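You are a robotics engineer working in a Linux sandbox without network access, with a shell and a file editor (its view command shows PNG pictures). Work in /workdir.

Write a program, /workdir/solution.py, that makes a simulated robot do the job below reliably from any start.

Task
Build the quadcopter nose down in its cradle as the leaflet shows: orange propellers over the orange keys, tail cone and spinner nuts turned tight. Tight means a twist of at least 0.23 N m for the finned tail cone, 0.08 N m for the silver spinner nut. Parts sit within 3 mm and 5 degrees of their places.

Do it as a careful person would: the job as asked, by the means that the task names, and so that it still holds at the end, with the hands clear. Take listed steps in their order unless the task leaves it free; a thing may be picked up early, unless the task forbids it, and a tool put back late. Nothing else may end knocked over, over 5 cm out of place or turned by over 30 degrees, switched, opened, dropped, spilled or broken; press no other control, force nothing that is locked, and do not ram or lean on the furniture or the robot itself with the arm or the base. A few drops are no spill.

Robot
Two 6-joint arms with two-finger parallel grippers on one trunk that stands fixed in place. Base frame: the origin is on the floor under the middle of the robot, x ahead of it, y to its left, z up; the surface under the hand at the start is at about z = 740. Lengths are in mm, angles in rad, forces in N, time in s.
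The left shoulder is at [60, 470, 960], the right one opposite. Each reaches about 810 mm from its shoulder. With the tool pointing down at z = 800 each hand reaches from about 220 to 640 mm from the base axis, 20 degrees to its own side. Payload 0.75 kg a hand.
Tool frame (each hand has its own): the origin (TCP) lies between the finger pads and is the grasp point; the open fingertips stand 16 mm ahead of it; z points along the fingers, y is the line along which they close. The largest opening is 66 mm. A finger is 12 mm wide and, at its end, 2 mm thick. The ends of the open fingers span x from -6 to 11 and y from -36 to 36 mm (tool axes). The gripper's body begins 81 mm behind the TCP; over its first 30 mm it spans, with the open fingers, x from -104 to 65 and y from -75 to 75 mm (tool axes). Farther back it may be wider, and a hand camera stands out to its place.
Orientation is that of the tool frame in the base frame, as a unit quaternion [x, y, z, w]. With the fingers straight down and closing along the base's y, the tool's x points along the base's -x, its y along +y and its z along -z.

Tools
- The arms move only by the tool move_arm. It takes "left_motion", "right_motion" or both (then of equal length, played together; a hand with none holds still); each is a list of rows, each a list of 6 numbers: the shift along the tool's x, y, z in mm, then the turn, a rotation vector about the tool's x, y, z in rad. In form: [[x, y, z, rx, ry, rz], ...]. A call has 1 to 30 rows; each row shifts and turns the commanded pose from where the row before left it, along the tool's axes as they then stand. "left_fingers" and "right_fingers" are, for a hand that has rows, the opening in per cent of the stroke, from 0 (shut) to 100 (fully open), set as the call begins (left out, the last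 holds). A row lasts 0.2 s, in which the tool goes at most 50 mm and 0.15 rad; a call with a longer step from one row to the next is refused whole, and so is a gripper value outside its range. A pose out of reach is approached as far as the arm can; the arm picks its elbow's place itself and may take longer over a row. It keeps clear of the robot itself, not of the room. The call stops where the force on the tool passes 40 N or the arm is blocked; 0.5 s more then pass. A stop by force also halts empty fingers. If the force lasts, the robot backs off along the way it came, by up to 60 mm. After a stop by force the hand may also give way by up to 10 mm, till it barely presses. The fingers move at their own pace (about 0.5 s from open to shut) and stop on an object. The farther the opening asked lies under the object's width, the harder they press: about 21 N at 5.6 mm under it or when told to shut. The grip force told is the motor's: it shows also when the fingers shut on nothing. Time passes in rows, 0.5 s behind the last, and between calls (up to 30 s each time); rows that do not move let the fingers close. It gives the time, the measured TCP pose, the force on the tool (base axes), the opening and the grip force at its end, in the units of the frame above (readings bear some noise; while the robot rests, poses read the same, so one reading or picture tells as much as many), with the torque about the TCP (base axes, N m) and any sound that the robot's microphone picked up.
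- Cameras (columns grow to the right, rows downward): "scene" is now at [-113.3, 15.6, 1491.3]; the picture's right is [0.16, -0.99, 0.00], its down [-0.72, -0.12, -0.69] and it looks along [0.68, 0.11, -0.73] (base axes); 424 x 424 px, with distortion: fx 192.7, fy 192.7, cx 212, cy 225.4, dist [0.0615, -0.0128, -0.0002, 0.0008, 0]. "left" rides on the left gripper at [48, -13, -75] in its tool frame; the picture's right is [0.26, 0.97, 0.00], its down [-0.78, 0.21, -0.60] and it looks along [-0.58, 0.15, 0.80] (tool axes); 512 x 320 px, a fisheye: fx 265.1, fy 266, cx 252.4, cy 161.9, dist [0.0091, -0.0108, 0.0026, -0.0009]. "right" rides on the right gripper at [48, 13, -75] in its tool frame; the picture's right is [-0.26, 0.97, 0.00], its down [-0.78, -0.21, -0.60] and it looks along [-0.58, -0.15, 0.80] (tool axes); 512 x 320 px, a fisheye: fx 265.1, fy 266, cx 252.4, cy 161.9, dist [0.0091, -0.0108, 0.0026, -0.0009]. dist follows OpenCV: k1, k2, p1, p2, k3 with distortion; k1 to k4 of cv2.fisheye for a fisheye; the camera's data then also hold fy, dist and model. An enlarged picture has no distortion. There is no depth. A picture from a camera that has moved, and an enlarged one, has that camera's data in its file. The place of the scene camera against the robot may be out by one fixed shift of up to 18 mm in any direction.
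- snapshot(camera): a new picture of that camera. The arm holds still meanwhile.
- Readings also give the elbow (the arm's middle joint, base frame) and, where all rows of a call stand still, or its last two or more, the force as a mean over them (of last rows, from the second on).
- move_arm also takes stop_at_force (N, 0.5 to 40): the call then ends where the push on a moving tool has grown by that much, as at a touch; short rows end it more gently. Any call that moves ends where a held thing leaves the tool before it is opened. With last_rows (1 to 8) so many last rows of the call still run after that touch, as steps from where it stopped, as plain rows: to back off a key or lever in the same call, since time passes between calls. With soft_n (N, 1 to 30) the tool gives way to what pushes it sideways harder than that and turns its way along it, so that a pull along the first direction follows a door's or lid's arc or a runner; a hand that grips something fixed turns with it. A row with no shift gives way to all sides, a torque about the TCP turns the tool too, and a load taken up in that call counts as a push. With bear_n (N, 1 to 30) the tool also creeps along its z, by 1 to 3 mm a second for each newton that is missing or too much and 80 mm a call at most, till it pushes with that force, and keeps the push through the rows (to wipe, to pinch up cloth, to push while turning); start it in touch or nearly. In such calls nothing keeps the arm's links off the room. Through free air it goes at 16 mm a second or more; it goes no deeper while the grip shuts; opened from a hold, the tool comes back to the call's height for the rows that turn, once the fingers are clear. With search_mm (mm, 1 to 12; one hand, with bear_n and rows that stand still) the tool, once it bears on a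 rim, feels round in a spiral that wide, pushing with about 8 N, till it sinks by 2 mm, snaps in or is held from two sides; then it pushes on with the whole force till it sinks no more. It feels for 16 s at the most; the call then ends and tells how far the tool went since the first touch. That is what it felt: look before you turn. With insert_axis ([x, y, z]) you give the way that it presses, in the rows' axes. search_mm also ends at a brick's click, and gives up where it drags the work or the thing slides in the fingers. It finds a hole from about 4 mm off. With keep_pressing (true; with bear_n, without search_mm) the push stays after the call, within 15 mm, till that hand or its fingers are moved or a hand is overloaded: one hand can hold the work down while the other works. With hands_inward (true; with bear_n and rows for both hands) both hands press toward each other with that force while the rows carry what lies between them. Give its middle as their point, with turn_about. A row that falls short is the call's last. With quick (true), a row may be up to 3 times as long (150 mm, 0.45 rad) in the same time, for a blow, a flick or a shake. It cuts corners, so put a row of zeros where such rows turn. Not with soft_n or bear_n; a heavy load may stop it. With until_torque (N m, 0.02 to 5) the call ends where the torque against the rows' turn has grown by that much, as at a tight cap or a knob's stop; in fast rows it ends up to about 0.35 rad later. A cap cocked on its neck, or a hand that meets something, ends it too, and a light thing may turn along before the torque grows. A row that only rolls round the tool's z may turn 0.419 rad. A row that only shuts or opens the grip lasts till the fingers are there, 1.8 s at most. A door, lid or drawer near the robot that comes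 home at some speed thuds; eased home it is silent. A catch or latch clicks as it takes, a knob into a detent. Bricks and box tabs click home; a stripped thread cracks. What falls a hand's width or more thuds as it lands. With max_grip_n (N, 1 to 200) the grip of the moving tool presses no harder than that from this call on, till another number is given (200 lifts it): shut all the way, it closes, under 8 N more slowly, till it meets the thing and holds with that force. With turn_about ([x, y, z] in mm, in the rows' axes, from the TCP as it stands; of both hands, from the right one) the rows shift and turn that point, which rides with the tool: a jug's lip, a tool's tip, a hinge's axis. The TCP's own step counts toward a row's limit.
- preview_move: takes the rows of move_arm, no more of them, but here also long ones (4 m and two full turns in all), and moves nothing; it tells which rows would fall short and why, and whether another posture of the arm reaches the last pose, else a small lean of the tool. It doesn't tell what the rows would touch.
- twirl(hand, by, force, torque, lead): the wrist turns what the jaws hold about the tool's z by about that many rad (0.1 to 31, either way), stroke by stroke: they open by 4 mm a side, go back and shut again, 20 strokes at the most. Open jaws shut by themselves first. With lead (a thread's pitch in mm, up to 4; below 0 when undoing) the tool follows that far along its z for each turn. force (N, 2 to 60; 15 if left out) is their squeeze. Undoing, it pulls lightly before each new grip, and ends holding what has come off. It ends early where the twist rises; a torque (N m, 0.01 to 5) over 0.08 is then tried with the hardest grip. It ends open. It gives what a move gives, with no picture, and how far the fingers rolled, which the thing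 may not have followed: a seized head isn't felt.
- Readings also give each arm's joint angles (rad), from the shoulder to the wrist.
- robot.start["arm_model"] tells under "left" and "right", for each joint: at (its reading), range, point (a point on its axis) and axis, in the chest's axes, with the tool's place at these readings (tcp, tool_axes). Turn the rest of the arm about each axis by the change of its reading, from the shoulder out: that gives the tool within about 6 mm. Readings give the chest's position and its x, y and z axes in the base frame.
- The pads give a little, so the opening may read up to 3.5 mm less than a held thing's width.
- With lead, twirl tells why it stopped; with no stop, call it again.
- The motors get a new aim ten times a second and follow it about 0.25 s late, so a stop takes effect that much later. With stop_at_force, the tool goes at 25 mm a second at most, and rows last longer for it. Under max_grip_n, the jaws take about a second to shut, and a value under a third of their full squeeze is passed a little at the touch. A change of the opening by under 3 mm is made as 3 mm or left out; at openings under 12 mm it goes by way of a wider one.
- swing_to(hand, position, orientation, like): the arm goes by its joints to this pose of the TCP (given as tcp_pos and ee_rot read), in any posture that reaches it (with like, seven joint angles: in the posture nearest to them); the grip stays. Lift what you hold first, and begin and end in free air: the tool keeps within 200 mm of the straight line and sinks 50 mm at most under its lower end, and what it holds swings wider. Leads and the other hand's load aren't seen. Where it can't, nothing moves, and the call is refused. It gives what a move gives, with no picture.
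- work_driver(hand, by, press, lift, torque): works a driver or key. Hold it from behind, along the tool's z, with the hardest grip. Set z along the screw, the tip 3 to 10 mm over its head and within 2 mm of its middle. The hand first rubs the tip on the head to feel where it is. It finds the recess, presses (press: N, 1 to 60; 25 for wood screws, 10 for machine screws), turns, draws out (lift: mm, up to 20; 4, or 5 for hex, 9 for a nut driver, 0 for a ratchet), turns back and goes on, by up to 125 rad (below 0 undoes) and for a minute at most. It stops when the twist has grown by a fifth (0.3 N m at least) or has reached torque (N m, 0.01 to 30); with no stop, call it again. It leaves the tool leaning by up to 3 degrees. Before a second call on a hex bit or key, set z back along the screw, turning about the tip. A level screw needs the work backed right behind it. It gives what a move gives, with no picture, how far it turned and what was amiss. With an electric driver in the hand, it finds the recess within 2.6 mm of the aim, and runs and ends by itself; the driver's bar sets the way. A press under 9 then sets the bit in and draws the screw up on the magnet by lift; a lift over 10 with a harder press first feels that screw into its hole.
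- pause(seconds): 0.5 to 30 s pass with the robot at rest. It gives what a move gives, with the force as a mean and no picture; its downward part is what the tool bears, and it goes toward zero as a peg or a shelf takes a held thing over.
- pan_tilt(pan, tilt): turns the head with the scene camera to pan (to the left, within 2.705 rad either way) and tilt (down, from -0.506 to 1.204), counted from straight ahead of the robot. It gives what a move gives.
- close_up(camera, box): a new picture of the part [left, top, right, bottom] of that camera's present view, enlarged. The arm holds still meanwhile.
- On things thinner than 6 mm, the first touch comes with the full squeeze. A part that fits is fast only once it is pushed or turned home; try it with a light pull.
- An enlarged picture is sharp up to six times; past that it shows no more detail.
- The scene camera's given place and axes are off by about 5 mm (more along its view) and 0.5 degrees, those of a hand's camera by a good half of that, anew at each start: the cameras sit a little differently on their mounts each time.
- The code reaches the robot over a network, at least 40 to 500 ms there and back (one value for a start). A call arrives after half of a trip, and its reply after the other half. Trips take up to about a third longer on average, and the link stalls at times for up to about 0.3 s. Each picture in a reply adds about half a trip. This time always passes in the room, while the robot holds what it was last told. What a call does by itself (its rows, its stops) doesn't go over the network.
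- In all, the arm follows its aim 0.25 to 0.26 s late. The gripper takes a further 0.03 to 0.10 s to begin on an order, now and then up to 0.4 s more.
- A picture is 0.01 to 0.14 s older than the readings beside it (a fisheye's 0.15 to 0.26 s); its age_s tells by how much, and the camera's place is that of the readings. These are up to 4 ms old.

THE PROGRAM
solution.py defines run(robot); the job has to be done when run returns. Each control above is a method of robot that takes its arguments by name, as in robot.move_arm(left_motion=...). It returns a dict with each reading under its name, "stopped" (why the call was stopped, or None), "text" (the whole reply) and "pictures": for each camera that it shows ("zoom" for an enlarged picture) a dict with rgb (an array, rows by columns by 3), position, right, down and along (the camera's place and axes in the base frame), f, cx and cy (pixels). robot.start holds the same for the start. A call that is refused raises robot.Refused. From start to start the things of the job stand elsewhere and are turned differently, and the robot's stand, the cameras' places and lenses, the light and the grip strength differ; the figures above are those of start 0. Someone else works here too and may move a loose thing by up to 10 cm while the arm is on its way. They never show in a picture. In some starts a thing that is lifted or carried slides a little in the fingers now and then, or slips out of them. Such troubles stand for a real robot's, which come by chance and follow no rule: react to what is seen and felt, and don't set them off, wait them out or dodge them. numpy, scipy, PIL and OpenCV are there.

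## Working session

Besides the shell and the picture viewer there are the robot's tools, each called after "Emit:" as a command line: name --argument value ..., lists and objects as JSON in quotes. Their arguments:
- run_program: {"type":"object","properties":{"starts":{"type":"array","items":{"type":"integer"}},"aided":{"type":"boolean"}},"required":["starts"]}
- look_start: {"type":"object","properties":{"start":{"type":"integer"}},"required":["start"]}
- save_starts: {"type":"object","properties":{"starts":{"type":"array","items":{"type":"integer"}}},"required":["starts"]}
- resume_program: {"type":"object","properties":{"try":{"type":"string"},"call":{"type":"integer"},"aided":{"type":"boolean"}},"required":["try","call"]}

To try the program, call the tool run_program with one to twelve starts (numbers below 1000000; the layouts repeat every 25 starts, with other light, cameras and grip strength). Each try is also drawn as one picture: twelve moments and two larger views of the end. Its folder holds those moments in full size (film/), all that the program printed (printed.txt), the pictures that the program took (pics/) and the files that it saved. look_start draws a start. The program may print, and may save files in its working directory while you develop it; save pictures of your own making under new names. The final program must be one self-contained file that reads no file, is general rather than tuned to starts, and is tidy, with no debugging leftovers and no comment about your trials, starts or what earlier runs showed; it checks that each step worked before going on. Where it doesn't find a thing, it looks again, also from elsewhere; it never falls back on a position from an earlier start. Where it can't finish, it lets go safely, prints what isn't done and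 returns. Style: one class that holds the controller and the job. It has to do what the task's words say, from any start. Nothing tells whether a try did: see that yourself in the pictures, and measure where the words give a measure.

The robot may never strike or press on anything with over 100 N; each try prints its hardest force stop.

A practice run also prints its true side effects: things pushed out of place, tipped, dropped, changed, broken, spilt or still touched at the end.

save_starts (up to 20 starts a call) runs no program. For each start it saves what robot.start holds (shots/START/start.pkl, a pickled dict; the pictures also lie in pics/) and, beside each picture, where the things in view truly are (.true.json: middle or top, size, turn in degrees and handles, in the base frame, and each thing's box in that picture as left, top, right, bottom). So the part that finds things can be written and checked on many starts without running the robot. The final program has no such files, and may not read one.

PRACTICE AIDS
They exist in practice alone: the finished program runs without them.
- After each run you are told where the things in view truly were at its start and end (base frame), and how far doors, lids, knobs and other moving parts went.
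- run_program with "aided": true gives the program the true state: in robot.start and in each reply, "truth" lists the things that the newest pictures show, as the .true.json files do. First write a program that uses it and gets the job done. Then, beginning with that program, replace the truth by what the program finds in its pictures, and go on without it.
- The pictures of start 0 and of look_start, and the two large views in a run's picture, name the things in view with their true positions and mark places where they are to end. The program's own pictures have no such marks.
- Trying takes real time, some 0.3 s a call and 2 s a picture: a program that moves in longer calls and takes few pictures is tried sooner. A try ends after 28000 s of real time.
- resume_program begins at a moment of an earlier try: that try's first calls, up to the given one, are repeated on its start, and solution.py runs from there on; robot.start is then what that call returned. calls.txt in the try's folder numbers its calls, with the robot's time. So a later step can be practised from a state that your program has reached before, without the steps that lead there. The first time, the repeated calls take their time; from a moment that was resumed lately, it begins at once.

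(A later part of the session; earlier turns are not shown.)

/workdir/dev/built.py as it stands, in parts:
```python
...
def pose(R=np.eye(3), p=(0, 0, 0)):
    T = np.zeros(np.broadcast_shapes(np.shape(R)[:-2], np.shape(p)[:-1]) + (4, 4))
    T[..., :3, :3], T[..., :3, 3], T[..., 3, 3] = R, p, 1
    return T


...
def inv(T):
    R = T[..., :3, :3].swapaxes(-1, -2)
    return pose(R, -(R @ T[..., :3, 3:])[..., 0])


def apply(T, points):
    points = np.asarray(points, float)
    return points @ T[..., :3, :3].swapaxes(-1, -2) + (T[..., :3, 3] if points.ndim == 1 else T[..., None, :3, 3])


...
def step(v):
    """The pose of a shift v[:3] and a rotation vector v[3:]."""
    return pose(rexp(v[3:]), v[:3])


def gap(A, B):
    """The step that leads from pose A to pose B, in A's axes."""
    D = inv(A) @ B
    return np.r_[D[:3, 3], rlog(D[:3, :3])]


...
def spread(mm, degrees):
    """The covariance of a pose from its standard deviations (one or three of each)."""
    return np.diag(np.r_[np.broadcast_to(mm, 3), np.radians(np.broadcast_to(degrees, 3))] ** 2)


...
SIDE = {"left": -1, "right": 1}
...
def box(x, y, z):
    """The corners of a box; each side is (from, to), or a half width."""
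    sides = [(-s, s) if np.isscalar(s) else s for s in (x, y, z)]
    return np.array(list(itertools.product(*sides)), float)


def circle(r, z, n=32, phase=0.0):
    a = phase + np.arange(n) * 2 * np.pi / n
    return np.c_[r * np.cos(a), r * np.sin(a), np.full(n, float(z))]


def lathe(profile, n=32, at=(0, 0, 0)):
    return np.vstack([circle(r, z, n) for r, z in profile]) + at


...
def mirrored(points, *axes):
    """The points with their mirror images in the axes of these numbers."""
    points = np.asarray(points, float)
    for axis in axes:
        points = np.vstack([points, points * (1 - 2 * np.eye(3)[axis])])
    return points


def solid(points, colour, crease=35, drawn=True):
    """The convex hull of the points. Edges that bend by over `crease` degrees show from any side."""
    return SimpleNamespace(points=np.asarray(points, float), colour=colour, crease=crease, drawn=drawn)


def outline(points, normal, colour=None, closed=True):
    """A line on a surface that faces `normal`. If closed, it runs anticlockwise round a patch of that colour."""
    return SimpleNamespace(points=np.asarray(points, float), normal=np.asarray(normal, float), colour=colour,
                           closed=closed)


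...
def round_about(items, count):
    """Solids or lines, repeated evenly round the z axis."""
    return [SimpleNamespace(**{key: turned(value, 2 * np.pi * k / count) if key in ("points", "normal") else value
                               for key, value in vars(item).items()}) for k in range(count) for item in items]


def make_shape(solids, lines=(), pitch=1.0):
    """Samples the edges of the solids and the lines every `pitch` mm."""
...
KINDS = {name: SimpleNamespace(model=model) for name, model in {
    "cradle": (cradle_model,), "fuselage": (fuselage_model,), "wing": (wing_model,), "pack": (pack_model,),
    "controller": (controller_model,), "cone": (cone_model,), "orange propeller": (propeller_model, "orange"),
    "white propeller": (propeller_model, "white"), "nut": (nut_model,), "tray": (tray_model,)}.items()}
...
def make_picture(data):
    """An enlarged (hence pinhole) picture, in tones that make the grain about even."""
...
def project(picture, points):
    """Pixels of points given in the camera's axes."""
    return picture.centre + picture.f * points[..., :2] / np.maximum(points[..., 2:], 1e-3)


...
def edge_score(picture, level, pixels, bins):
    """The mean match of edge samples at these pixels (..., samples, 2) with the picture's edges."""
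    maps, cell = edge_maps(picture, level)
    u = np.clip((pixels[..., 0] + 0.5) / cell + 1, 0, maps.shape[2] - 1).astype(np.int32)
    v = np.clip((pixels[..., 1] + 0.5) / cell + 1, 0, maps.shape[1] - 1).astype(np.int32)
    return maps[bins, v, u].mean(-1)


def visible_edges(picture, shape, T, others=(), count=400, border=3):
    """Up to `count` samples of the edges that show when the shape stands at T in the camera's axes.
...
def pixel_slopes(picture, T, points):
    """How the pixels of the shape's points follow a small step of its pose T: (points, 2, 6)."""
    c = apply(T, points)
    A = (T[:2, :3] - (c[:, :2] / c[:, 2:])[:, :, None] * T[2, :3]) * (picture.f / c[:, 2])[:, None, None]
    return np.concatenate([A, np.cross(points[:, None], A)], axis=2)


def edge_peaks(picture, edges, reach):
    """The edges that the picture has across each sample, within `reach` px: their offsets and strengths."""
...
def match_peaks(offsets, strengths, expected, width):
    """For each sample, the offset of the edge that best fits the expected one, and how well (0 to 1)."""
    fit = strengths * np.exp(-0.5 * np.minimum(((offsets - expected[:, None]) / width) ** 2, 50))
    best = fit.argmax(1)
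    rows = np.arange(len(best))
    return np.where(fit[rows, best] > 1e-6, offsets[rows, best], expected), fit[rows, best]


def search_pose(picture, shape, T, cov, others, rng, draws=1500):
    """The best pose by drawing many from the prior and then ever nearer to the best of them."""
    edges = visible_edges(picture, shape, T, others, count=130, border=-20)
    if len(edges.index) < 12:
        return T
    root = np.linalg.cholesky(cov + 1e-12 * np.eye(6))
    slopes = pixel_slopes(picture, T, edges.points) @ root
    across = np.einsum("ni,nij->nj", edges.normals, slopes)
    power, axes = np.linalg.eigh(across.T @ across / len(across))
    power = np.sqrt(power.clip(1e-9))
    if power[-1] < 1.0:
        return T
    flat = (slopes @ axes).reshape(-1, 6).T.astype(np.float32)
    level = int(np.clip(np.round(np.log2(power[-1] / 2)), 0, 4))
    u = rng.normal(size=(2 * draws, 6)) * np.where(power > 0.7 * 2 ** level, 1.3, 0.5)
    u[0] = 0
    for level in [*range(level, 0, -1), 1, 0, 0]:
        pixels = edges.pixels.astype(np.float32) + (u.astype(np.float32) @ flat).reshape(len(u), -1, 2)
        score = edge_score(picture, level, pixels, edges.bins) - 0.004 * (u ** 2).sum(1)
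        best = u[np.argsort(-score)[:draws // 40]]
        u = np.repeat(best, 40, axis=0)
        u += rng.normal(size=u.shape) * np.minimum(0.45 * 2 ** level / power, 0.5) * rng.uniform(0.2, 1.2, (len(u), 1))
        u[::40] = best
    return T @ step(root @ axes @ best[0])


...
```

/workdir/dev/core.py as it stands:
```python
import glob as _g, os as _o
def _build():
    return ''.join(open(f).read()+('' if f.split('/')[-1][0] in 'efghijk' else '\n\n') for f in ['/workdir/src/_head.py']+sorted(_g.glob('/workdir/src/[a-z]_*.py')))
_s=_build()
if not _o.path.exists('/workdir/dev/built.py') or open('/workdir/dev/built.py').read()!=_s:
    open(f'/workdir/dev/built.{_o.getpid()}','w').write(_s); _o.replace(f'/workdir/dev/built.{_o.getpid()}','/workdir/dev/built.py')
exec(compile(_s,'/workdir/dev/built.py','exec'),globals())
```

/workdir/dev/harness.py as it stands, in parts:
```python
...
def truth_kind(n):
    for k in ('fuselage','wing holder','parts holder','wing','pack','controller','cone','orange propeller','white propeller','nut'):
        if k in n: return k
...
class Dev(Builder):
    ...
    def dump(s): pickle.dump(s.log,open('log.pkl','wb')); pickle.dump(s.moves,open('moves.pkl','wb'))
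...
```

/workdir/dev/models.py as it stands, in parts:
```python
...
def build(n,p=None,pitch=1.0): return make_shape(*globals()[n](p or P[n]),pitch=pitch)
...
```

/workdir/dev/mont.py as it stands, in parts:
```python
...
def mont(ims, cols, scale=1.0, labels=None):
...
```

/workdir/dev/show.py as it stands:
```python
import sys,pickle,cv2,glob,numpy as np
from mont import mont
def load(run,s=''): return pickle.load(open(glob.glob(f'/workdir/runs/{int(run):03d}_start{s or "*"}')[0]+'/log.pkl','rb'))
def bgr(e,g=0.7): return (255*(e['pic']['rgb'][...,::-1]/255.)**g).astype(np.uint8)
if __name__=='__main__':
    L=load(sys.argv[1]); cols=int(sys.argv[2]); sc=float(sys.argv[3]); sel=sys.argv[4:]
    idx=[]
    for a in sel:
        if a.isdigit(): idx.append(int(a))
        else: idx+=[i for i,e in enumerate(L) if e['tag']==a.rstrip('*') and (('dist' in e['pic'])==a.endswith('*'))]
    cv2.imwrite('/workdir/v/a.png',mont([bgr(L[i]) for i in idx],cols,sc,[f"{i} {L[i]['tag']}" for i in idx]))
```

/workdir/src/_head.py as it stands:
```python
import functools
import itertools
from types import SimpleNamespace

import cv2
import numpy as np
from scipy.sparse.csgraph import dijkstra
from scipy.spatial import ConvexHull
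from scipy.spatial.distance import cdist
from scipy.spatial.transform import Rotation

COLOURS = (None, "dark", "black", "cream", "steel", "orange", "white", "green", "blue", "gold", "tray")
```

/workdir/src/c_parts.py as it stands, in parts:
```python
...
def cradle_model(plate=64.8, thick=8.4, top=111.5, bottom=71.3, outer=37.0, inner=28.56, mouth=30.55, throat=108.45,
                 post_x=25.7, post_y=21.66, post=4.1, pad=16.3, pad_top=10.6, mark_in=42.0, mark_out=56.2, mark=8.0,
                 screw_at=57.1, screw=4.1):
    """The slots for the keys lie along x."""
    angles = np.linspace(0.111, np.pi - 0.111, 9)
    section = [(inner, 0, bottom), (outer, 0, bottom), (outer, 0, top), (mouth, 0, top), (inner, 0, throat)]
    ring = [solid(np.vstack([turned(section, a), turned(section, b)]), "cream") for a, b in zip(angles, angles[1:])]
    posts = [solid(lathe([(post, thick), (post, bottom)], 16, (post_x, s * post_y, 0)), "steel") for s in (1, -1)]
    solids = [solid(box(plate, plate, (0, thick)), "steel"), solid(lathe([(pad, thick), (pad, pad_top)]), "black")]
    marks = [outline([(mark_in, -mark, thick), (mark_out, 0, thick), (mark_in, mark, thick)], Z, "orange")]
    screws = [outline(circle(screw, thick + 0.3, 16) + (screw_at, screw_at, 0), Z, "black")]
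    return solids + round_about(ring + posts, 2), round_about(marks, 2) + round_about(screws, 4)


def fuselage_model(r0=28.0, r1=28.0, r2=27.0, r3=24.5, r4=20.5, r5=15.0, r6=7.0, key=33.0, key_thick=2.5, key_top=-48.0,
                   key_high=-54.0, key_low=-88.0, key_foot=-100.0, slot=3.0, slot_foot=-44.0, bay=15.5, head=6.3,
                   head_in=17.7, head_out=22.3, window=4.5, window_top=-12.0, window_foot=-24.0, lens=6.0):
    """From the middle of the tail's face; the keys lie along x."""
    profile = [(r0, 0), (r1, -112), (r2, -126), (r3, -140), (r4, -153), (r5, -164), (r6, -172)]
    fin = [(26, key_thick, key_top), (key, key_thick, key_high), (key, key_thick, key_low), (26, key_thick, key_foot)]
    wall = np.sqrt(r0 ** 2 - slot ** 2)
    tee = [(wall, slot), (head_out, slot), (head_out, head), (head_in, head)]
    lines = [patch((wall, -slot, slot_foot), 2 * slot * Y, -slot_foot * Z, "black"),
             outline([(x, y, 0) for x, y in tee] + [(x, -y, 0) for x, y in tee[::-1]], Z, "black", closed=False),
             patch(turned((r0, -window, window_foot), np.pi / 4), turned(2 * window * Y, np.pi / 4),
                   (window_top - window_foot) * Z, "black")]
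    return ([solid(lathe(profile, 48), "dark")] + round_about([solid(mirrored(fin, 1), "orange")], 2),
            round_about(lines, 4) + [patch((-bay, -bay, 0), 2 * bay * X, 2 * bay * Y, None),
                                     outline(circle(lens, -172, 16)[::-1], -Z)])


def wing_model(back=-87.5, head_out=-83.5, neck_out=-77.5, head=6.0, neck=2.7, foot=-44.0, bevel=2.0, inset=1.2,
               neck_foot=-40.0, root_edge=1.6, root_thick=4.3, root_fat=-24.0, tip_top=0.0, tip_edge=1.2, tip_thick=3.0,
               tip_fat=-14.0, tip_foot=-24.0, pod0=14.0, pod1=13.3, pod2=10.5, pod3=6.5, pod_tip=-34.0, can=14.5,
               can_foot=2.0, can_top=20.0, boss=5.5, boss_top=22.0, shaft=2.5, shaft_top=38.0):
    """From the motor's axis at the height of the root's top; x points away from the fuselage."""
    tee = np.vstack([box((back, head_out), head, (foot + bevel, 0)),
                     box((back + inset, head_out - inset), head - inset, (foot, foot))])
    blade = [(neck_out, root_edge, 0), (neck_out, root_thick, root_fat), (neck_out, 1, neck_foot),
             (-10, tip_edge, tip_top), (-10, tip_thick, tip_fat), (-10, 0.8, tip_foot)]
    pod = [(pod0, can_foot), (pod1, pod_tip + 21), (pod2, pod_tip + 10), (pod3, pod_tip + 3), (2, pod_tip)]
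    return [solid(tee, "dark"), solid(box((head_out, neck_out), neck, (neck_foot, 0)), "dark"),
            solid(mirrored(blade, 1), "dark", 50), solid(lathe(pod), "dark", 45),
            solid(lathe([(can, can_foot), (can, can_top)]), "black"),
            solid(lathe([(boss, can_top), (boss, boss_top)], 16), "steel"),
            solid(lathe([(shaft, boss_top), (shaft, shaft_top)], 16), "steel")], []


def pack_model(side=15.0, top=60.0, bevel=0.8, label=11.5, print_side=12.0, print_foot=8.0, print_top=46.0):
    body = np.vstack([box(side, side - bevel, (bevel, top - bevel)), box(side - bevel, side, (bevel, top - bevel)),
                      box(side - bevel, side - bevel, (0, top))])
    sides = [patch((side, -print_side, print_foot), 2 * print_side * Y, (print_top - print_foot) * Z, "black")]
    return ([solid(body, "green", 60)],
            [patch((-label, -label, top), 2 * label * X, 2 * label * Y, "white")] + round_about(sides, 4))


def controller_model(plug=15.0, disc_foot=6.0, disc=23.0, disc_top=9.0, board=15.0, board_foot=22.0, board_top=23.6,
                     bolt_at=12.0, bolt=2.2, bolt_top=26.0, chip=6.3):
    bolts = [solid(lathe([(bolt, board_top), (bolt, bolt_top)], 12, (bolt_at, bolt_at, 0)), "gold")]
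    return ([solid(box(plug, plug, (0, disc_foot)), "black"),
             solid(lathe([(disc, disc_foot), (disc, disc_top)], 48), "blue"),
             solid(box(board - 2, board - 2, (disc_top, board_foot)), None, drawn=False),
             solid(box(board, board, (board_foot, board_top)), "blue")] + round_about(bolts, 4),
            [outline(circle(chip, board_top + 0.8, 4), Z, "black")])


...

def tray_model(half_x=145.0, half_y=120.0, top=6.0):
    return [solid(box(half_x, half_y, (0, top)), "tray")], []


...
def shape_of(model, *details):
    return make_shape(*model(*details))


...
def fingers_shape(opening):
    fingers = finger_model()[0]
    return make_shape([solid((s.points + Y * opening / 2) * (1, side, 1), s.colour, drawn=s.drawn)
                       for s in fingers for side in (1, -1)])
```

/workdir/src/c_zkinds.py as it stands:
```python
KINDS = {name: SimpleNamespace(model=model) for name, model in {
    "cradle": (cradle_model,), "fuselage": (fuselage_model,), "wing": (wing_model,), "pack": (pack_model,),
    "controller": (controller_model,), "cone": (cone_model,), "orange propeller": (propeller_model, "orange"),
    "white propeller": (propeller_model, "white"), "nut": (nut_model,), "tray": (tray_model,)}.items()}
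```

```bash
cd /workdir/dev; cat > shapefit.py <<'E'
from harness import *
import core,inspect,re
from show import load,bgr,mont
rng=np.random.default_rng(0)
def params(model): return {k:v.default for k,v in inspect.signature(model).parameters.items() if isinstance(v.default,float)}
def save(model,p):
    f='/workdir/src/c_parts.py'; s=open(f).read(); i=s.index('def '+model.__name__+'('); j=s.index('):\n',i)
    import textwrap
    items=[f"{k}={round(float(p[k]),2) if k in p else repr(v.default).replace(chr(39),chr(34))}" if v.default is not v.empty else k for k,v in inspect.signature(model).parameters.items()]
    head='def '+model.__name__+'('
    open(f,'w').write(s[:i]+textwrap.fill(head+', '.join(items),118,subsequent_indent=' '*len(head))+s[j:])
def overlay(pic,shape,T,others=(),scale=1.0):
    im=(255*(pic.rgb[...,::-1]/255.)**0.65).astype(np.uint8)
    im=cv2.resize(im,None,fx=scale,fy=scale,interpolation=cv2.INTER_CUBIC)
    e=visible_edges(pic,shape,T,others,count=500)
    if len(e.index):
        f=match_peaks(*edge_peaks(pic,e,3),np.zeros(len(e.index)),1.2)[1]
        for (u,v),k in zip((e.pixels+.5)*scale,f): im[int(v):int(v)+2,int(u):int(u)+2]=(0,255,0) if k>0.35 else (0,0,255)
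    return im
def screens_of(e,skip=None):
    Ci=inv(e['C']); o=[]
    for i,(k,T) in enumerate(e['things']):
        if i!=skip and k in KINDS: o.append((shape_of(*KINDS[k].model),Ci@T,1.0))
    for h,(q,w,T) in e['arms'].items():
        o.append((fingers_shape(round(max(w,0))),Ci@T,2.0))
        if h!=e['cam']: o.append((shape_of(palm_model,SIDE[h]),Ci@T,3.0))
    return o
def refine(build,p,views,W,fixed=(),widths=(10,8,6,4,3,2,2,1.5,1.5,1,1,1),prior=3.0,slack=(0.4,0.1),wcov=None):
    """views: [pic, C (camera in the common frame), others]; W: pose of the thing in that frame. Each view gets a little slack."""
    keys=[k for k in p if k not in fixed]; n=len(keys)
    sc=np.array([0.05 if k=='twist' else 1 for k in keys]); p0=np.array([p[k] for k in keys],float)
    cor=lambda p:np.vstack([s.points for l in build(**p) for s in l])
    D=[np.zeros(6) for v in views]; Si=np.linalg.inv(spread(*slack)); W0=W.copy(); Wi=np.linalg.inv(spread(5,8) if wcov is None else wcov)
    for w in widths:
        sh=make_shape(*build(**p)); V=cor(p)
        dV=np.array([(cor({**p,k:p[k]+1e-4})-V)/1e-4 for k in keys]).reshape(n,len(V),3)
        H=np.zeros((n+6+6*len(views),)*2); g=np.zeros(len(H)); Q=[]
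        for vi,(pic,C,o) in enumerate(views):
            T=inv(C)@W@step(D[vi]); e=visible_edges(pic,sh,T,o,count=1200)
            own=n+6+6*vi+np.arange(6); ix=np.r_[np.arange(n+6),own]; H[np.ix_(own,own)]+=Si; g[own]-=Si@D[vi]
            if len(e.index)<10: Q.append(0); continue
            Jp=np.einsum('ni,nij->nj',e.normals,pixel_slopes(pic,T,e.points))
            en,s=sh.ends[e.index],sh.share[e.index][None,:,None]
            dP=dV[:,en[:,0]]*(1-s)+dV[:,en[:,1]]*s
            J=np.c_[np.einsum('knj,nj->nk',dP,Jp[:,:3]),Jp,Jp]
            found,fit=match_peaks(*edge_peaks(pic,e,int(2.5*w)+1),np.zeros(len(J)),w)
            wt=fit/w**2*0.5; Q.append(fit.mean())
            H[np.ix_(ix,ix)]+=J.T@(J*wt[:,None]); g[ix]+=J.T@(wt*found)
        H[np.arange(n),np.arange(n)]+=1/(prior*sc)**2+0.3/sc**2; g[:n]+=(p0-[p[k] for k in keys])/(prior*sc)**2
        H[n:n+6,n:n+6]+=Wi; g[n:n+6]+=Wi@gap(W,W0)
        d=np.linalg.solve(H,g)
        for k,x in zip(keys,d): p[k]+=x
        W=W@step(d[n:n+6])
        for vi in range(len(views)): D[vi]+=d[n+6+6*vi:n+12+6*vi]
    sd=np.sqrt(np.diag(np.linalg.inv(H)))[:n]
    print(' '.join(f"{k}={p[k]:.2f}"+('?' if s>0.3 else '') for k,s in zip(keys,sd))); print('Q',np.array(Q),'W',W[:3,3],W[:3,2],'maxD',np.abs(D).max(0)*[1,1,1,57,57,57])
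    sh=make_shape(*build(**p))
    return W,[overlay(pic,sh,inv(C)@W@step(d),o) for (pic,C,o),d in zip(views,D)]
def put(ims,cols,scale=1,labels=None): cv2.imwrite('/workdir/v/a.png',mont([cv2.resize(i,(512,512)) for i in ims],cols,scale,labels))
def views_of(L,tag,xy=None,kind=None):
    E=[e for e in L if e['tag']==tag]; kind=kind or tag
    i=min((i for i,(k,T) in enumerate(E[0]['things']) if k==kind),key=lambda i:0 if xy is None else np.linalg.norm(E[0]['things'][i][1][:2,3]-xy))
    return [(make_picture(e['pic']),e['C'],screens_of(e,i)) for e in E],E[0]['things'][i][1]
E
python3 - <<'E'
from shapefit import *
L=load(12); ims=[]
for e in L[:2]:
    ims.append(overlay(make_picture(e['pic']),make_shape([solid(box((20,195),620,(740,835)),'black')]),inv(e['C'])))
for tag,ix in (('controller',(1,4,2)),('nut',(1,4)),('cone',(1,4)),('orange propeller',(0,1,2,4)),('white propeller',(0,1)),('pack',(1,)),('wing',(1,4)),('fuselage',(1,4))):
    E=[e for e in L if e['tag']==tag]; ims+=[bgr(E[i],0.6) for i in ix]
put(ims,5,0.75)
E
```

```text
(no output)
```

View /workdir/v/a.png

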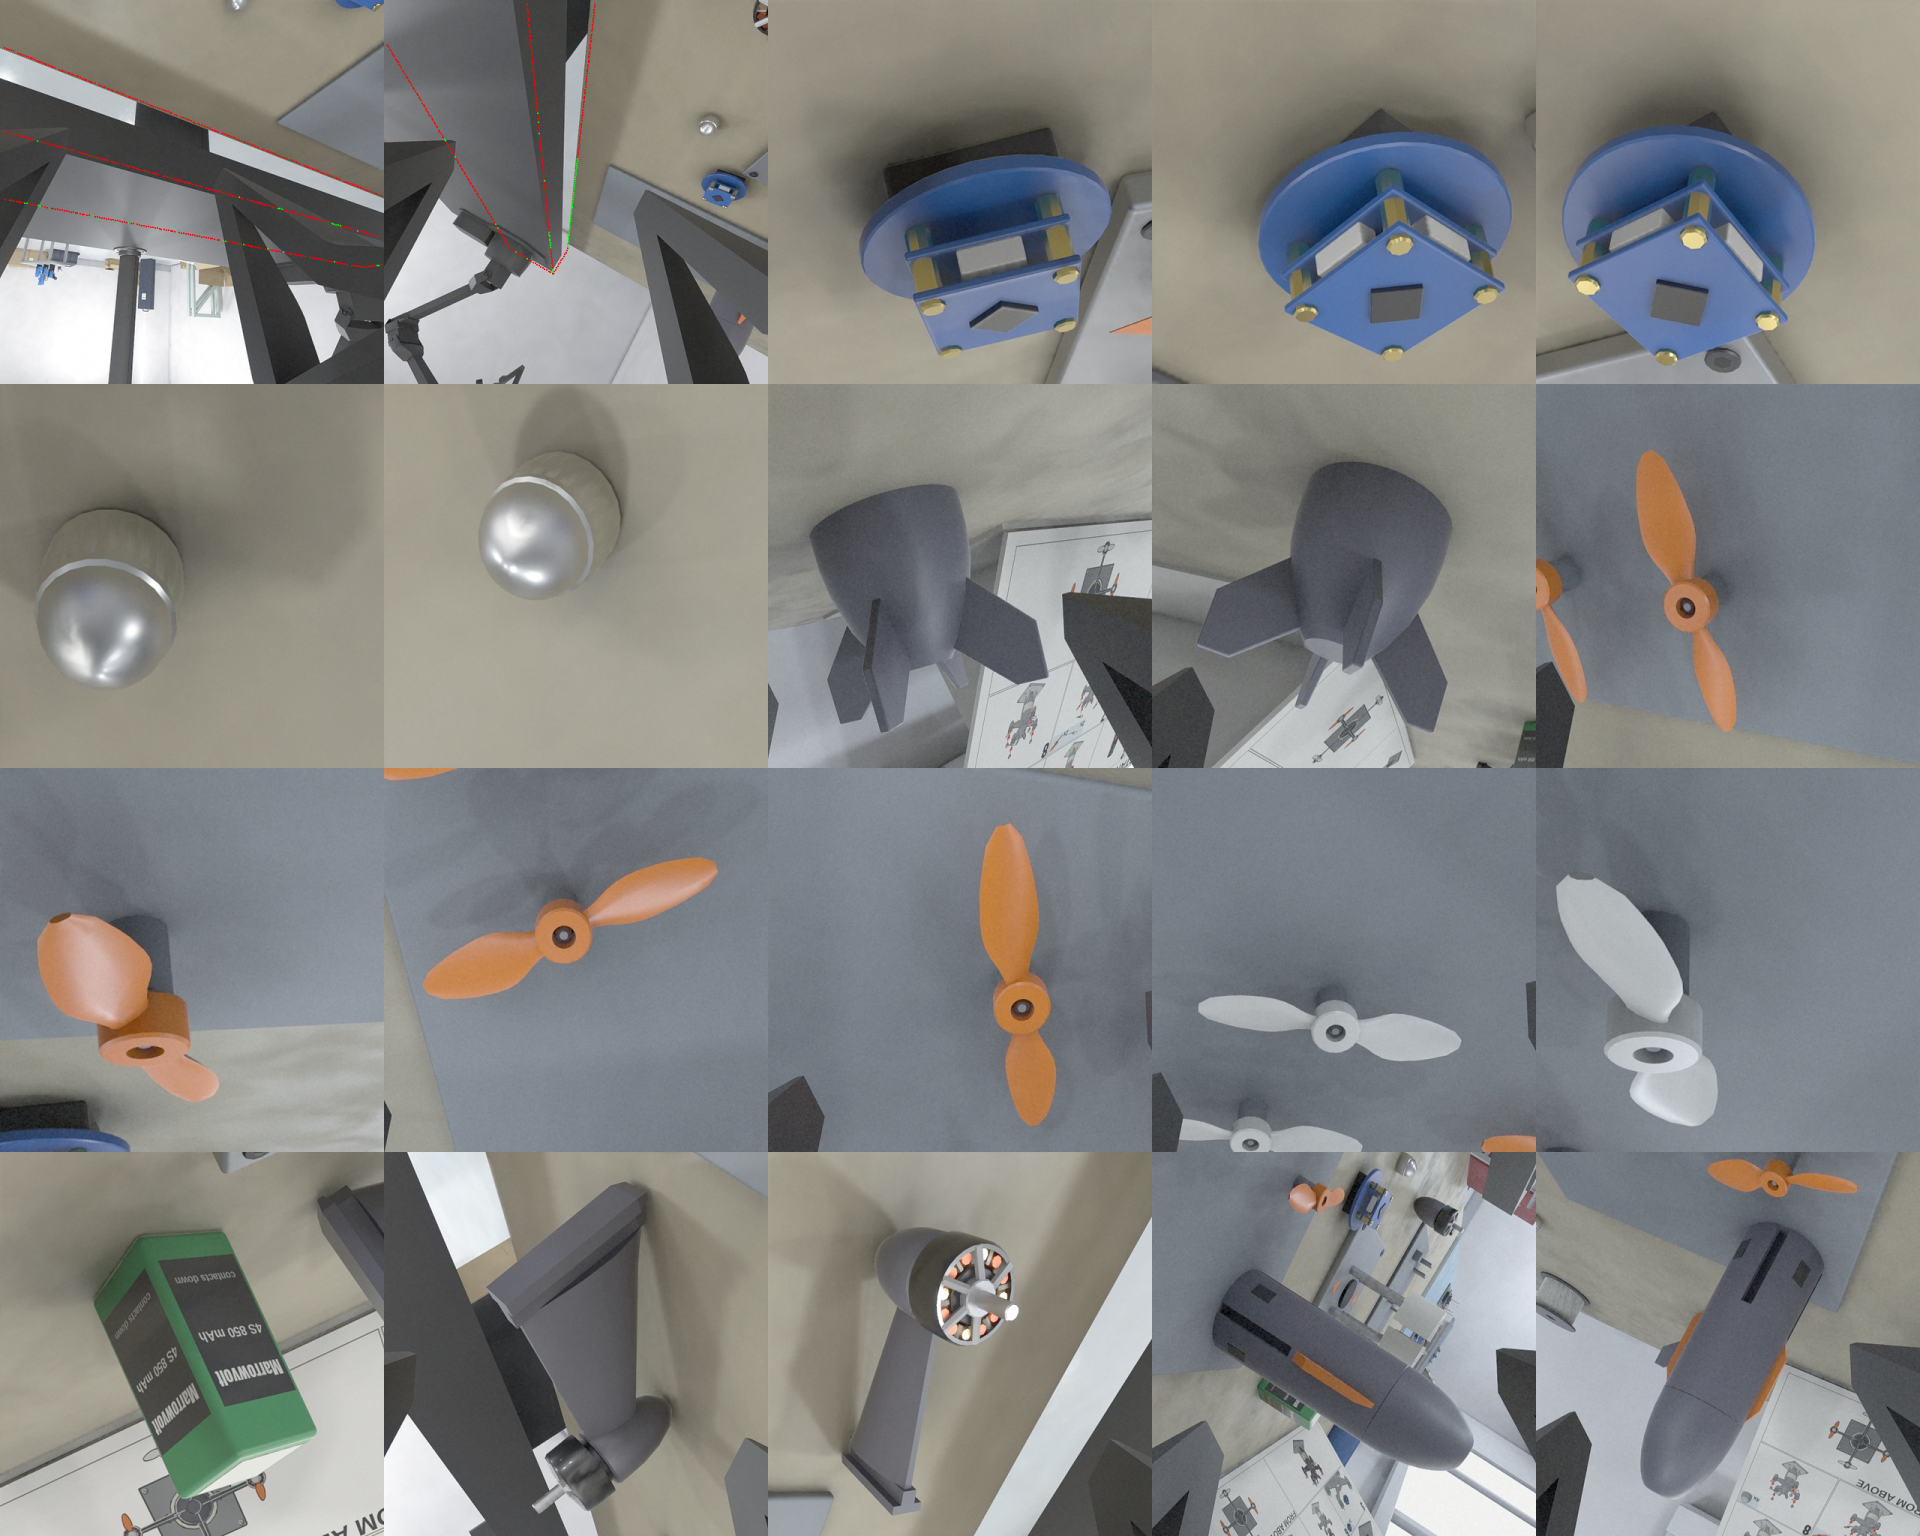

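```bash
cd /workdir; python3 - <<'E'
s=open('src/c_parts.py').read()
i=s.index('def controller_model'); j=s.index('def tray_model')
s=s[:i]+'''def controller_model(plug=15.0, disc_foot=8.0, disc=23.0, disc_top=10.0, board=15.0, low_board=15.0, board_foot=23.0,
                     board_top=24.2, bolt_at=12.0, bolt=2.2, bolt_top=25.5, chip=6.3):
    bolts = [solid(lathe([(bolt, disc_top), (bolt, bolt_top)], 12, (bolt_at, bolt_at, 0)), "gold")]
    return ([solid(box(plug, plug, (0, disc_foot)), "black"),
             solid(lathe([(disc, disc_foot), (disc, disc_top)], 48), "blue"),
             solid(box(board, board, (low_board, low_board + 1.2)), "blue"),
             solid(box(board - 2, board - 2, (low_board, board_foot)), None, drawn=False),
             solid(box(board, board, (board_foot, board_top)), "blue")] + round_about(bolts, 4),
            [outline(circle(chip, board_top + 1.0, 4), Z, "black")])


def cone_model(r0=28.0, r1=27.0, r2=24.5, r3=19.0, r4=11.0, top=58.0, fin=1.5, root_foot=28.0, root_top=52.0,
               span=44.0, tip_foot=50.0, tip_top=70.0, knee=30.0, knee_top=66.0):
    blade = [(23, fin, root_foot), (span, fin, tip_foot), (span, fin, tip_top), (knee, fin, knee_top), (12, fin, root_top)]
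    return ([solid(lathe([(r0, 0), (r1, 12), (r2, 26), (r3, 42), (r4, top)], 48), "dark")]
            + round_about([solid(mirrored(blade, 1), "dark")], 4), [])


def propeller_model(colour, hand, hub=6.0, top=7.0, bore=2.8, level=3.5, tip=38.0, half0=1.8, half1=4.5, half2=6.5,
                    half3=5.0, half4=1.5, rise0=1.5, rise1=2.5, rise2=2.6, rise3=1.6, rise4=0.4):
    edge = np.c_[(5.5, 12, 21, 31, tip), (half0, half1, half2, half3, half4), (rise0, rise1, rise2, rise3, rise4)]
    blade = np.vstack([edge * (1, side * hand, side) + Z * (level + skin) for side in (1, -1) for skin in (-0.4, 0.4)])
    return ([solid(lathe([(hub, 0), (hub, top)], 24), colour)] + round_about([solid(blade, colour, 150)], 2),
            [outline(circle(bore, top, 16), Z)])


def nut_model(grip=8.0, grip_top=7.5, r1=7.3, r2=6.7, r3=5.0, r4=2.7, top=18.0):
    return [solid(lathe([(grip, 0), (grip, grip_top)]), "steel"),
            solid(lathe([(r1, grip_top), (r2, 11.5), (r3, 14.7), (r4, 17), (0.6, top)]), "steel", 50)], []


'''+s[j:]
s=s.replace('Z * (level + skin) for side in (1, -1) for skin in','Z * (level + up) for side in (1, -1) for up in')
open('src/c_parts.py','w').write(s)
s=open('src/c_zkinds.py').read()
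s=s.replace('"orange")','"orange", 1)').replace('"white")','"white", -1)')
open('src/c_zkinds.py','w').write(s)
E
cd dev; cat > t2.py <<'E'
from shapefit import *
L=load(12); ims=[]
def go(tag,model,xy=None,det=(),show=(1,2,4),**k):
    V,W=views_of(L,tag,xy); p=params(model); print(tag)
    W,im=refine(functools.partial(model,*det),p,V,W,**k); ims.extend(im[i] for i in show); return p
R={}
R['wing']=go('wing',wing_model,(306,296),show=(0,1,2,5),fixed=('can_foot',) [:0],widths=(14,12,10,8,8,6,6,4,3,2,2,1.5,1.5,1,1,1))
R['fuselage']=go('fuselage',fuselage_model,wcov=spread((5,5,0.5),3))
R['cone']=go('cone',cone_model,widths=(20,16,14,12,10,8,8,6,6,4,3,2,2,1.5,1.5,1,1,1),wcov=spread((5,5,0.5),3))
R['controller']=go('controller',controller_model,widths=(14,12,10,8,8,6,6,4,3,2,2,1.5,1.5,1,1,1),wcov=spread((5,5,0.5),3))
R['nut']=go('nut',nut_model,(319,125),show=(1,2),widths=(20,14,12,10,8,8,6,6,4,3,2,2,1.5,1.5),wcov=spread((5,5,0.5),1))
R['pack']=go('pack',pack_model,show=(1,2),wcov=spread((5,5,0.5),3))
for h in (1,-1): R['propeller',h]=go('orange propeller',propeller_model,(353,-62),('orange',h),show=(1,2),wcov=spread((5,5,0.5),3))
put(ims,6,0.62); pickle.dump(R,open('/tmp/R.pkl','wb'))
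E
python3 t2.py
```

```text
wing
back=-89.00 head_out=-81.54 neck_out=-78.53 head=0.00 neck=1.74 foot=-46.85 bevel=2.01? inset=-0.13 neck_foot=-43.23 root_edge=2.46 root_thick=4.64 root_fat=-23.18? tip_top=-1.01 tip_edge=0.88 tip_thick=4.35 tip_fat=-11.07? tip_foot=-26.19 pod0=9.96 pod1=11.01 pod2=8.65 pod3=6.63 pod_tip=-36.04 can=12.63 can_foot=1.17 can_top=19.44 boss=6.33 boss_top=21.21 shaft=2.33 shaft_top=36.41
Q [0.19 0.46 0.33 0.32 0.35 0.31 0.4  0.28] W [315.19 259.68 773.16] [ 0.   -0.16  0.99] maxD [0.62 1.62 1.27 0.14 0.17 0.19]
fuselage
r0=27.55 r1=29.57 r2=26.71 r3=23.87? r4=20.87 r5=15.28 r6=6.38 key=29.45 key_thick=4.35 key_top=-46.95? key_high=-51.19 key_low=-89.68? key_foot=-100.32? slot=5.44 slot_foot=-43.97? bay=15.50? head=6.30? head_in=17.70? head_out=22.30? window=3.39 window_top=-9.13 window_foot=-23.67? lens=5.96
Q [0.15 0.16 0.3  0.17 0.34 0.3  0.19 0.21] W [485.01 -58.58 746.73] [-0.01 -0.   -1.  ] maxD [1.06 0.48 0.51 0.13 0.11 0.06]
cone
r0=25.16 r1=24.90 r2=22.78 r3=17.04 r4=6.67 top=57.42 fin=0.01 root_foot=25.50 root_top=49.28 span=47.06 tip_foot=49.33 tip_top=74.59 knee=32.80? knee_top=66.56?
Q [0.18 0.24 0.16 0.2  0.23 0.25] W [ 685.4  -128.87  742.07] [-0.1  -0.04  0.99] maxD [0.83 0.68 0.68 0.12 0.06 0.13]
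controller
plug=15.01 disc_foot=7.76 disc=22.50 disc_top=9.27 board=14.73 low_board=14.52 board_foot=23.84 board_top=23.83 bolt_at=11.78 bolt=2.40 bolt_top=24.31 chip=6.65
Q [0.2  0.31 0.16 0.1  0.24 0.21] W [373.52  56.72 740.34] [-0.04 -0.02  1.  ] maxD [0.47 0.34 0.26 0.04 0.05 0.05]
nut
grip=7.90 grip_top=7.25 r1=6.79 r2=6.95 r3=4.49 r4=2.96 top=18.00?
Q [0.2  0.16 0.23 0.25 0.23] W [319.27 125.47 739.94] [ 0.01 -0.01  1.  ] maxD [0.23 0.4  0.14 0.01 0.   0.  ]
pack
side=14.59 top=61.52 bevel=2.47 label=10.55 print_side=12.18 print_foot=7.07 print_top=46.11
Q [0.12 0.68 0.14 0.15 0.72] W [548.03  72.03 739.44] [ 0. -0.  1.] maxD [0.88 0.81 0.77 0.08 0.04 0.14]
orange propeller
hub=5.48 top=7.16 bore=3.67 level=3.69 tip=39.56 half0=2.59 half1=5.14 half2=5.51 half3=5.58 half4=0.72 rise0=1.66 rise1=2.12 rise2=0.46 rise3=0.61 rise4=0.66
Q [0.09 0.11 0.12 0.14 0.19 0.13] W [352.93 -61.7  757.26] [-0.01 -0.    1.  ] maxD [0.19 0.18 0.3  0.   0.01 0.02]
orange propeller
hub=5.48 top=6.89 bore=3.47 level=4.46 tip=40.08 half0=3.32 half1=5.68 half2=5.91 half3=6.27 half4=0.76 rise0=1.82 rise1=3.01 rise2=2.38 rise3=1.68 rise4=-0.30
Q [0.16 0.11 0.12 0.2  0.15 0.18] W [353.45 -61.62 757.55] [-0.04 -0.    1.  ] maxD [0.18 0.38 0.15 0.   0.02 0.02]
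```

View /workdir/v/a.png

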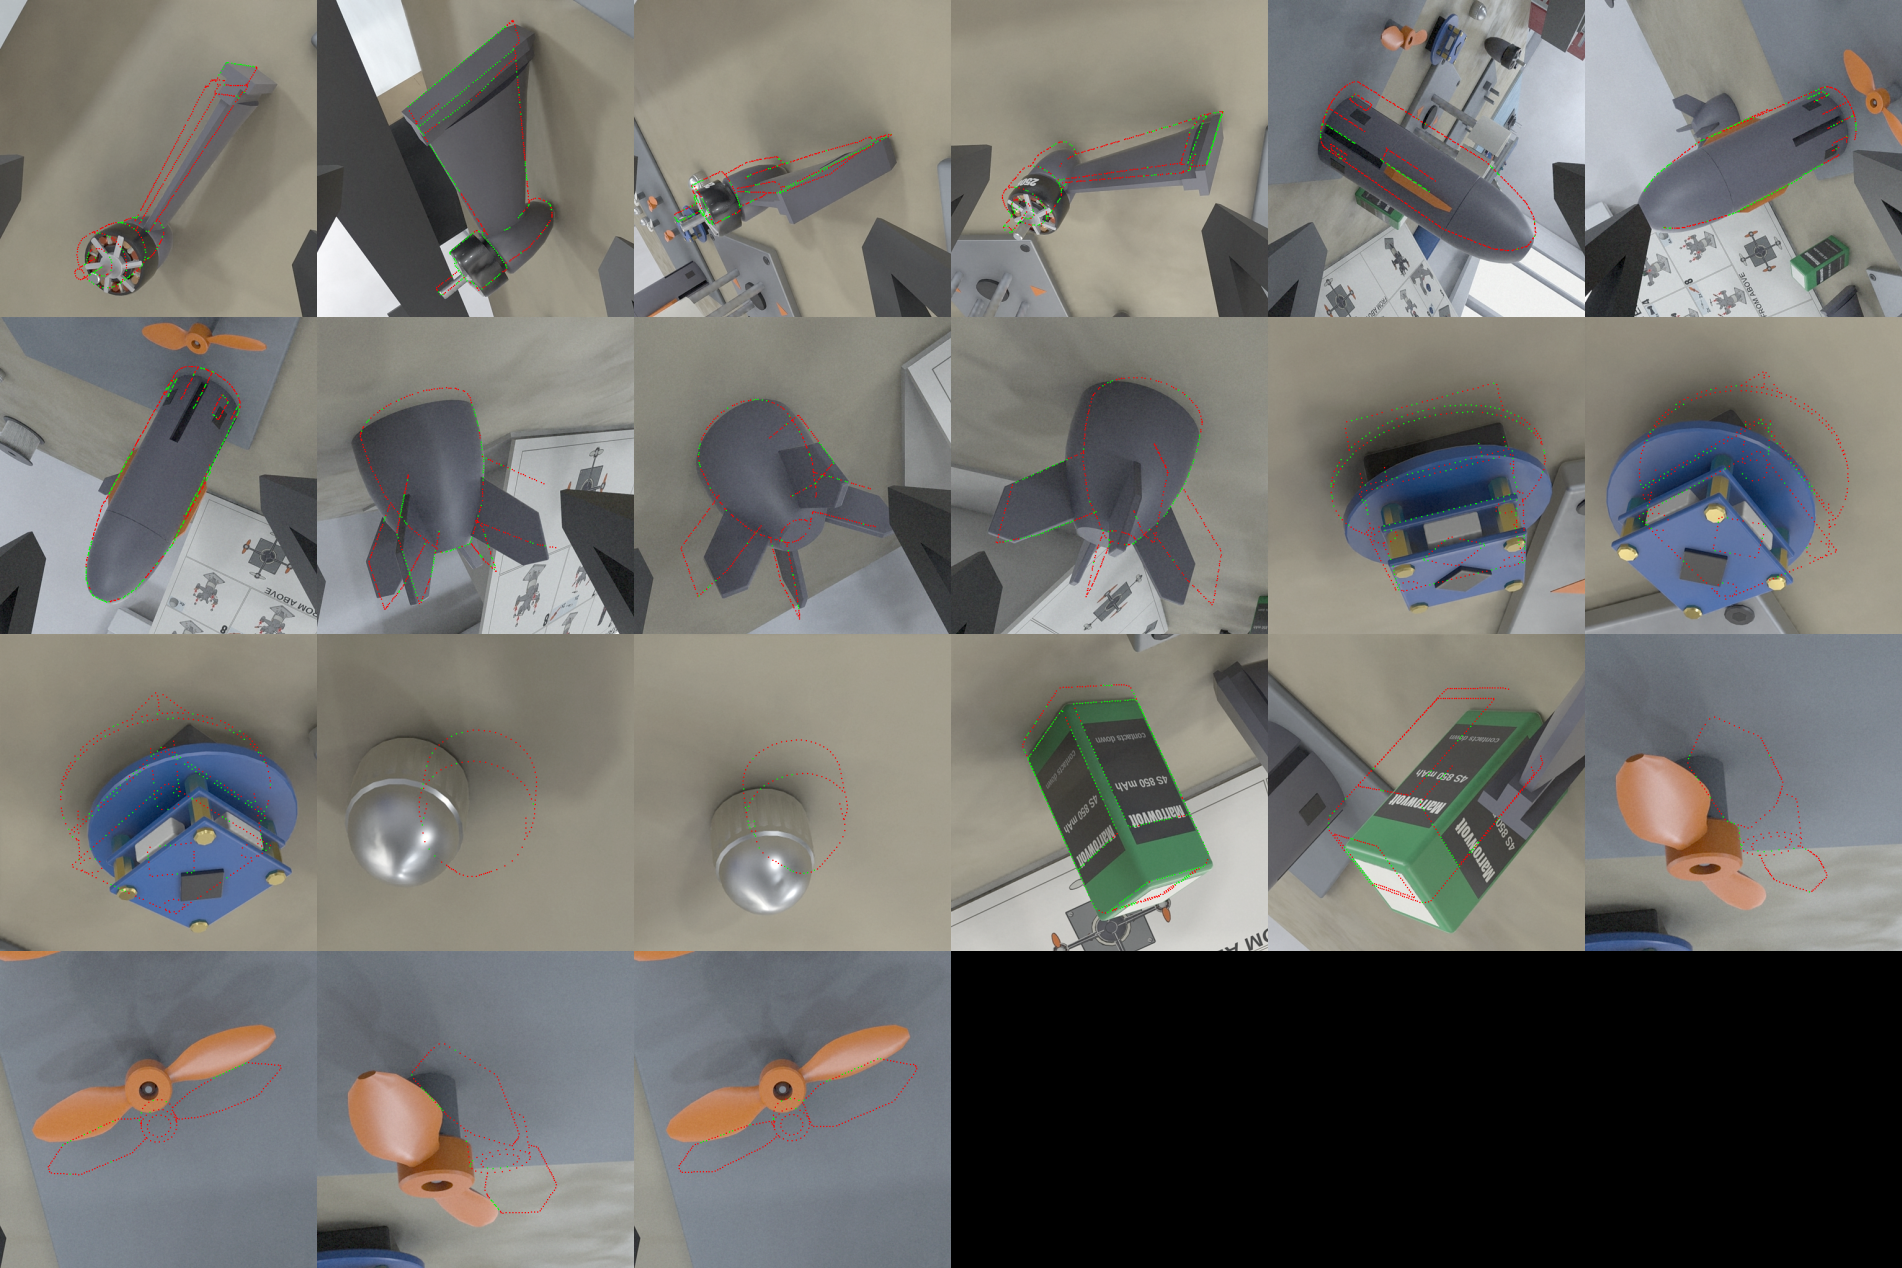

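```bash
cd /workdir/dev; cat >> shapefit.py <<'E'
def multi_search(sh,V,W,mm=(8,8,3),yaw=3):
    E=[visible_edges(p,sh,inv(C)@W,o,count=150) for p,C,o in V]
    best=np.zeros((1,4)); sd=np.r_[mm,np.radians(yaw)]
    for level,k in ((5,1),(4,.4),(4,.2),(3,.1),(3,.05),(2,.03)):
        U=best[rng.integers(len(best),size=3000)]+rng.normal(size=(3000,4))*sd*k
        Ws=pose(rz(U[:,3])@W[:3,:3],W[:3,3]+U[:,:3])
        sc=sum(edge_score(p,level,project(p,apply(inv(C)@Ws,e.points)),e.bins) for (p,C,o),e in zip(V,E) if len(e.index)>10)
        i=np.argsort(-sc)[:30]; best=U[i]
    print('offset',best[0][:3],np.degrees(best[0][3]).round(1)); return Ws[i[0]]
E
python3 - <<'E'
s=open('t2.py').read()
s=s.replace("print(tag)\n","print(tag); W=multi_search(make_shape(*model(*det)),V,W)\n")
open('t2.py','w').write(s)
E
python3 t2.py
```

```text
wing
offset [8.61 1.84 2.87] 0.3
back=-86.67 head_out=-82.58 neck_out=-76.63 head=6.49 neck=2.89 foot=-45.69 bevel=2.00? inset=0.03 neck_foot=-47.60 root_edge=1.50 root_thick=6.47 root_fat=-28.10 tip_top=-2.18 tip_edge=0.98 tip_thick=4.21 tip_fat=-15.98? tip_foot=-25.64 pod0=14.16 pod1=13.35 pod2=10.76 pod3=6.75 pod_tip=-37.46 can=14.43 can_foot=-0.07 can_top=16.03 boss=5.53 boss_top=17.98 shaft=2.50 shaft_top=32.24
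Q [0.78 0.63 0.72 0.73 0.73 0.74 0.71 0.72] W [319.65 262.06 777.95] [ 0.02 -0.15  0.99] maxD [0.63 0.55 0.31 0.3  0.19 0.21]
fuselage
offset [11.93  3.92  3.15] 1.2
r0=28.00 r1=28.11 r2=27.56 r3=25.75 r4=22.34 r5=17.35 r6=6.49 key=33.08 key_thick=3.14 key_top=-52.12? key_high=-60.28 key_low=-93.42 key_foot=-98.55? slot=3.25 slot_foot=-45.23 bay=15.50? head=6.30? head_in=17.70? head_out=22.30? window=4.69 window_top=-11.40 window_foot=-24.06 lens=6.57
Q [0.74 0.74 0.87 0.76 0.83 0.73 0.77 0.83] W [494.76 -57.22 748.19] [ 0. -0. -1.] maxD [1.69 1.76 1.   0.18 0.2  0.08]
cone
offset [11.67  4.48  4.48] 0.1
r0=27.81 r1=27.79 r2=25.79 r3=19.84 r4=11.00 top=54.95 fin=1.56 root_foot=27.62 root_top=49.58 span=43.62 tip_foot=50.01 tip_top=69.65 knee=33.05 knee_top=69.71
Q [0.85 0.82 0.78 0.75 0.83 0.87] W [ 687.08 -128.57  744.35] [0. 0. 1.] maxD [1.81 2.73 3.09 0.19 0.2  0.21]
controller
offset [10.12  2.88  2.93] 1.3
plug=14.51 disc_foot=8.27 disc=23.10 disc_top=10.53 board=13.90 low_board=15.80 board_foot=23.40 board_top=24.50 bolt_at=11.28 bolt=2.18 bolt_top=25.54 chip=6.45
Q [0.84 0.81 0.81 0.81 0.85 0.83] W [382.06  58.67 742.3 ] [-0. -0.  1.] maxD [0.95 1.05 1.1  0.14 0.17 0.25]
nut
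offset [9.18 2.78 2.09] -1.3
grip=8.03 grip_top=9.06 r1=7.59 r2=7.25 r3=5.24 r4=2.34 top=18.00?
Q [0.85 0.82 0.84 0.86 0.88] W [328.21 127.69 741.9 ] [-0.  0.  1.] maxD [0.1  0.29 0.21 0.01 0.01 0.  ]
pack
offset [10.68  4.17  1.99] -0.1
side=15.27 top=61.48 bevel=2.46 label=11.22 print_side=12.70 print_foot=8.21 print_top=48.26
Q [0.73 0.87 0.81 0.9  0.85] W [558.48  75.02 740.98] [-0. -0.  1.] maxD [0.78 0.68 0.78 0.19 0.12 0.14]
orange propeller
offset [12.13  2.7   2.47] -1.1
hub=6.87 top=6.16 bore=2.82 level=3.01 tip=38.33 half0=1.98 half1=4.88 half2=6.66 half3=5.02 half4=1.54 rise0=1.16 rise1=2.16 rise2=2.24 rise3=1.10 rise4=-0.19
Q [0.68 0.56 0.66 0.68 0.63 0.71] W [365.16 -59.52 760.34] [0. 0. 1.] maxD [0.62 0.24 0.65 0.02 0.09 0.05]
orange propeller
offset [11.63  2.1   2.52] -0.9
hub=6.87 top=6.16 bore=2.82 level=2.89 tip=38.31 half0=1.54 half1=4.31 half2=6.80 half3=5.01 half4=2.04 rise0=-0.40 rise1=-1.67 rise2=-2.44 rise3=-1.05 rise4=0.02
Q [0.69 0.54 0.67 0.68 0.64 0.71] W [365.15 -59.51 760.38] [-0.  0.  1.] maxD [0.67 0.2  0.57 0.01 0.07 0.04]
```

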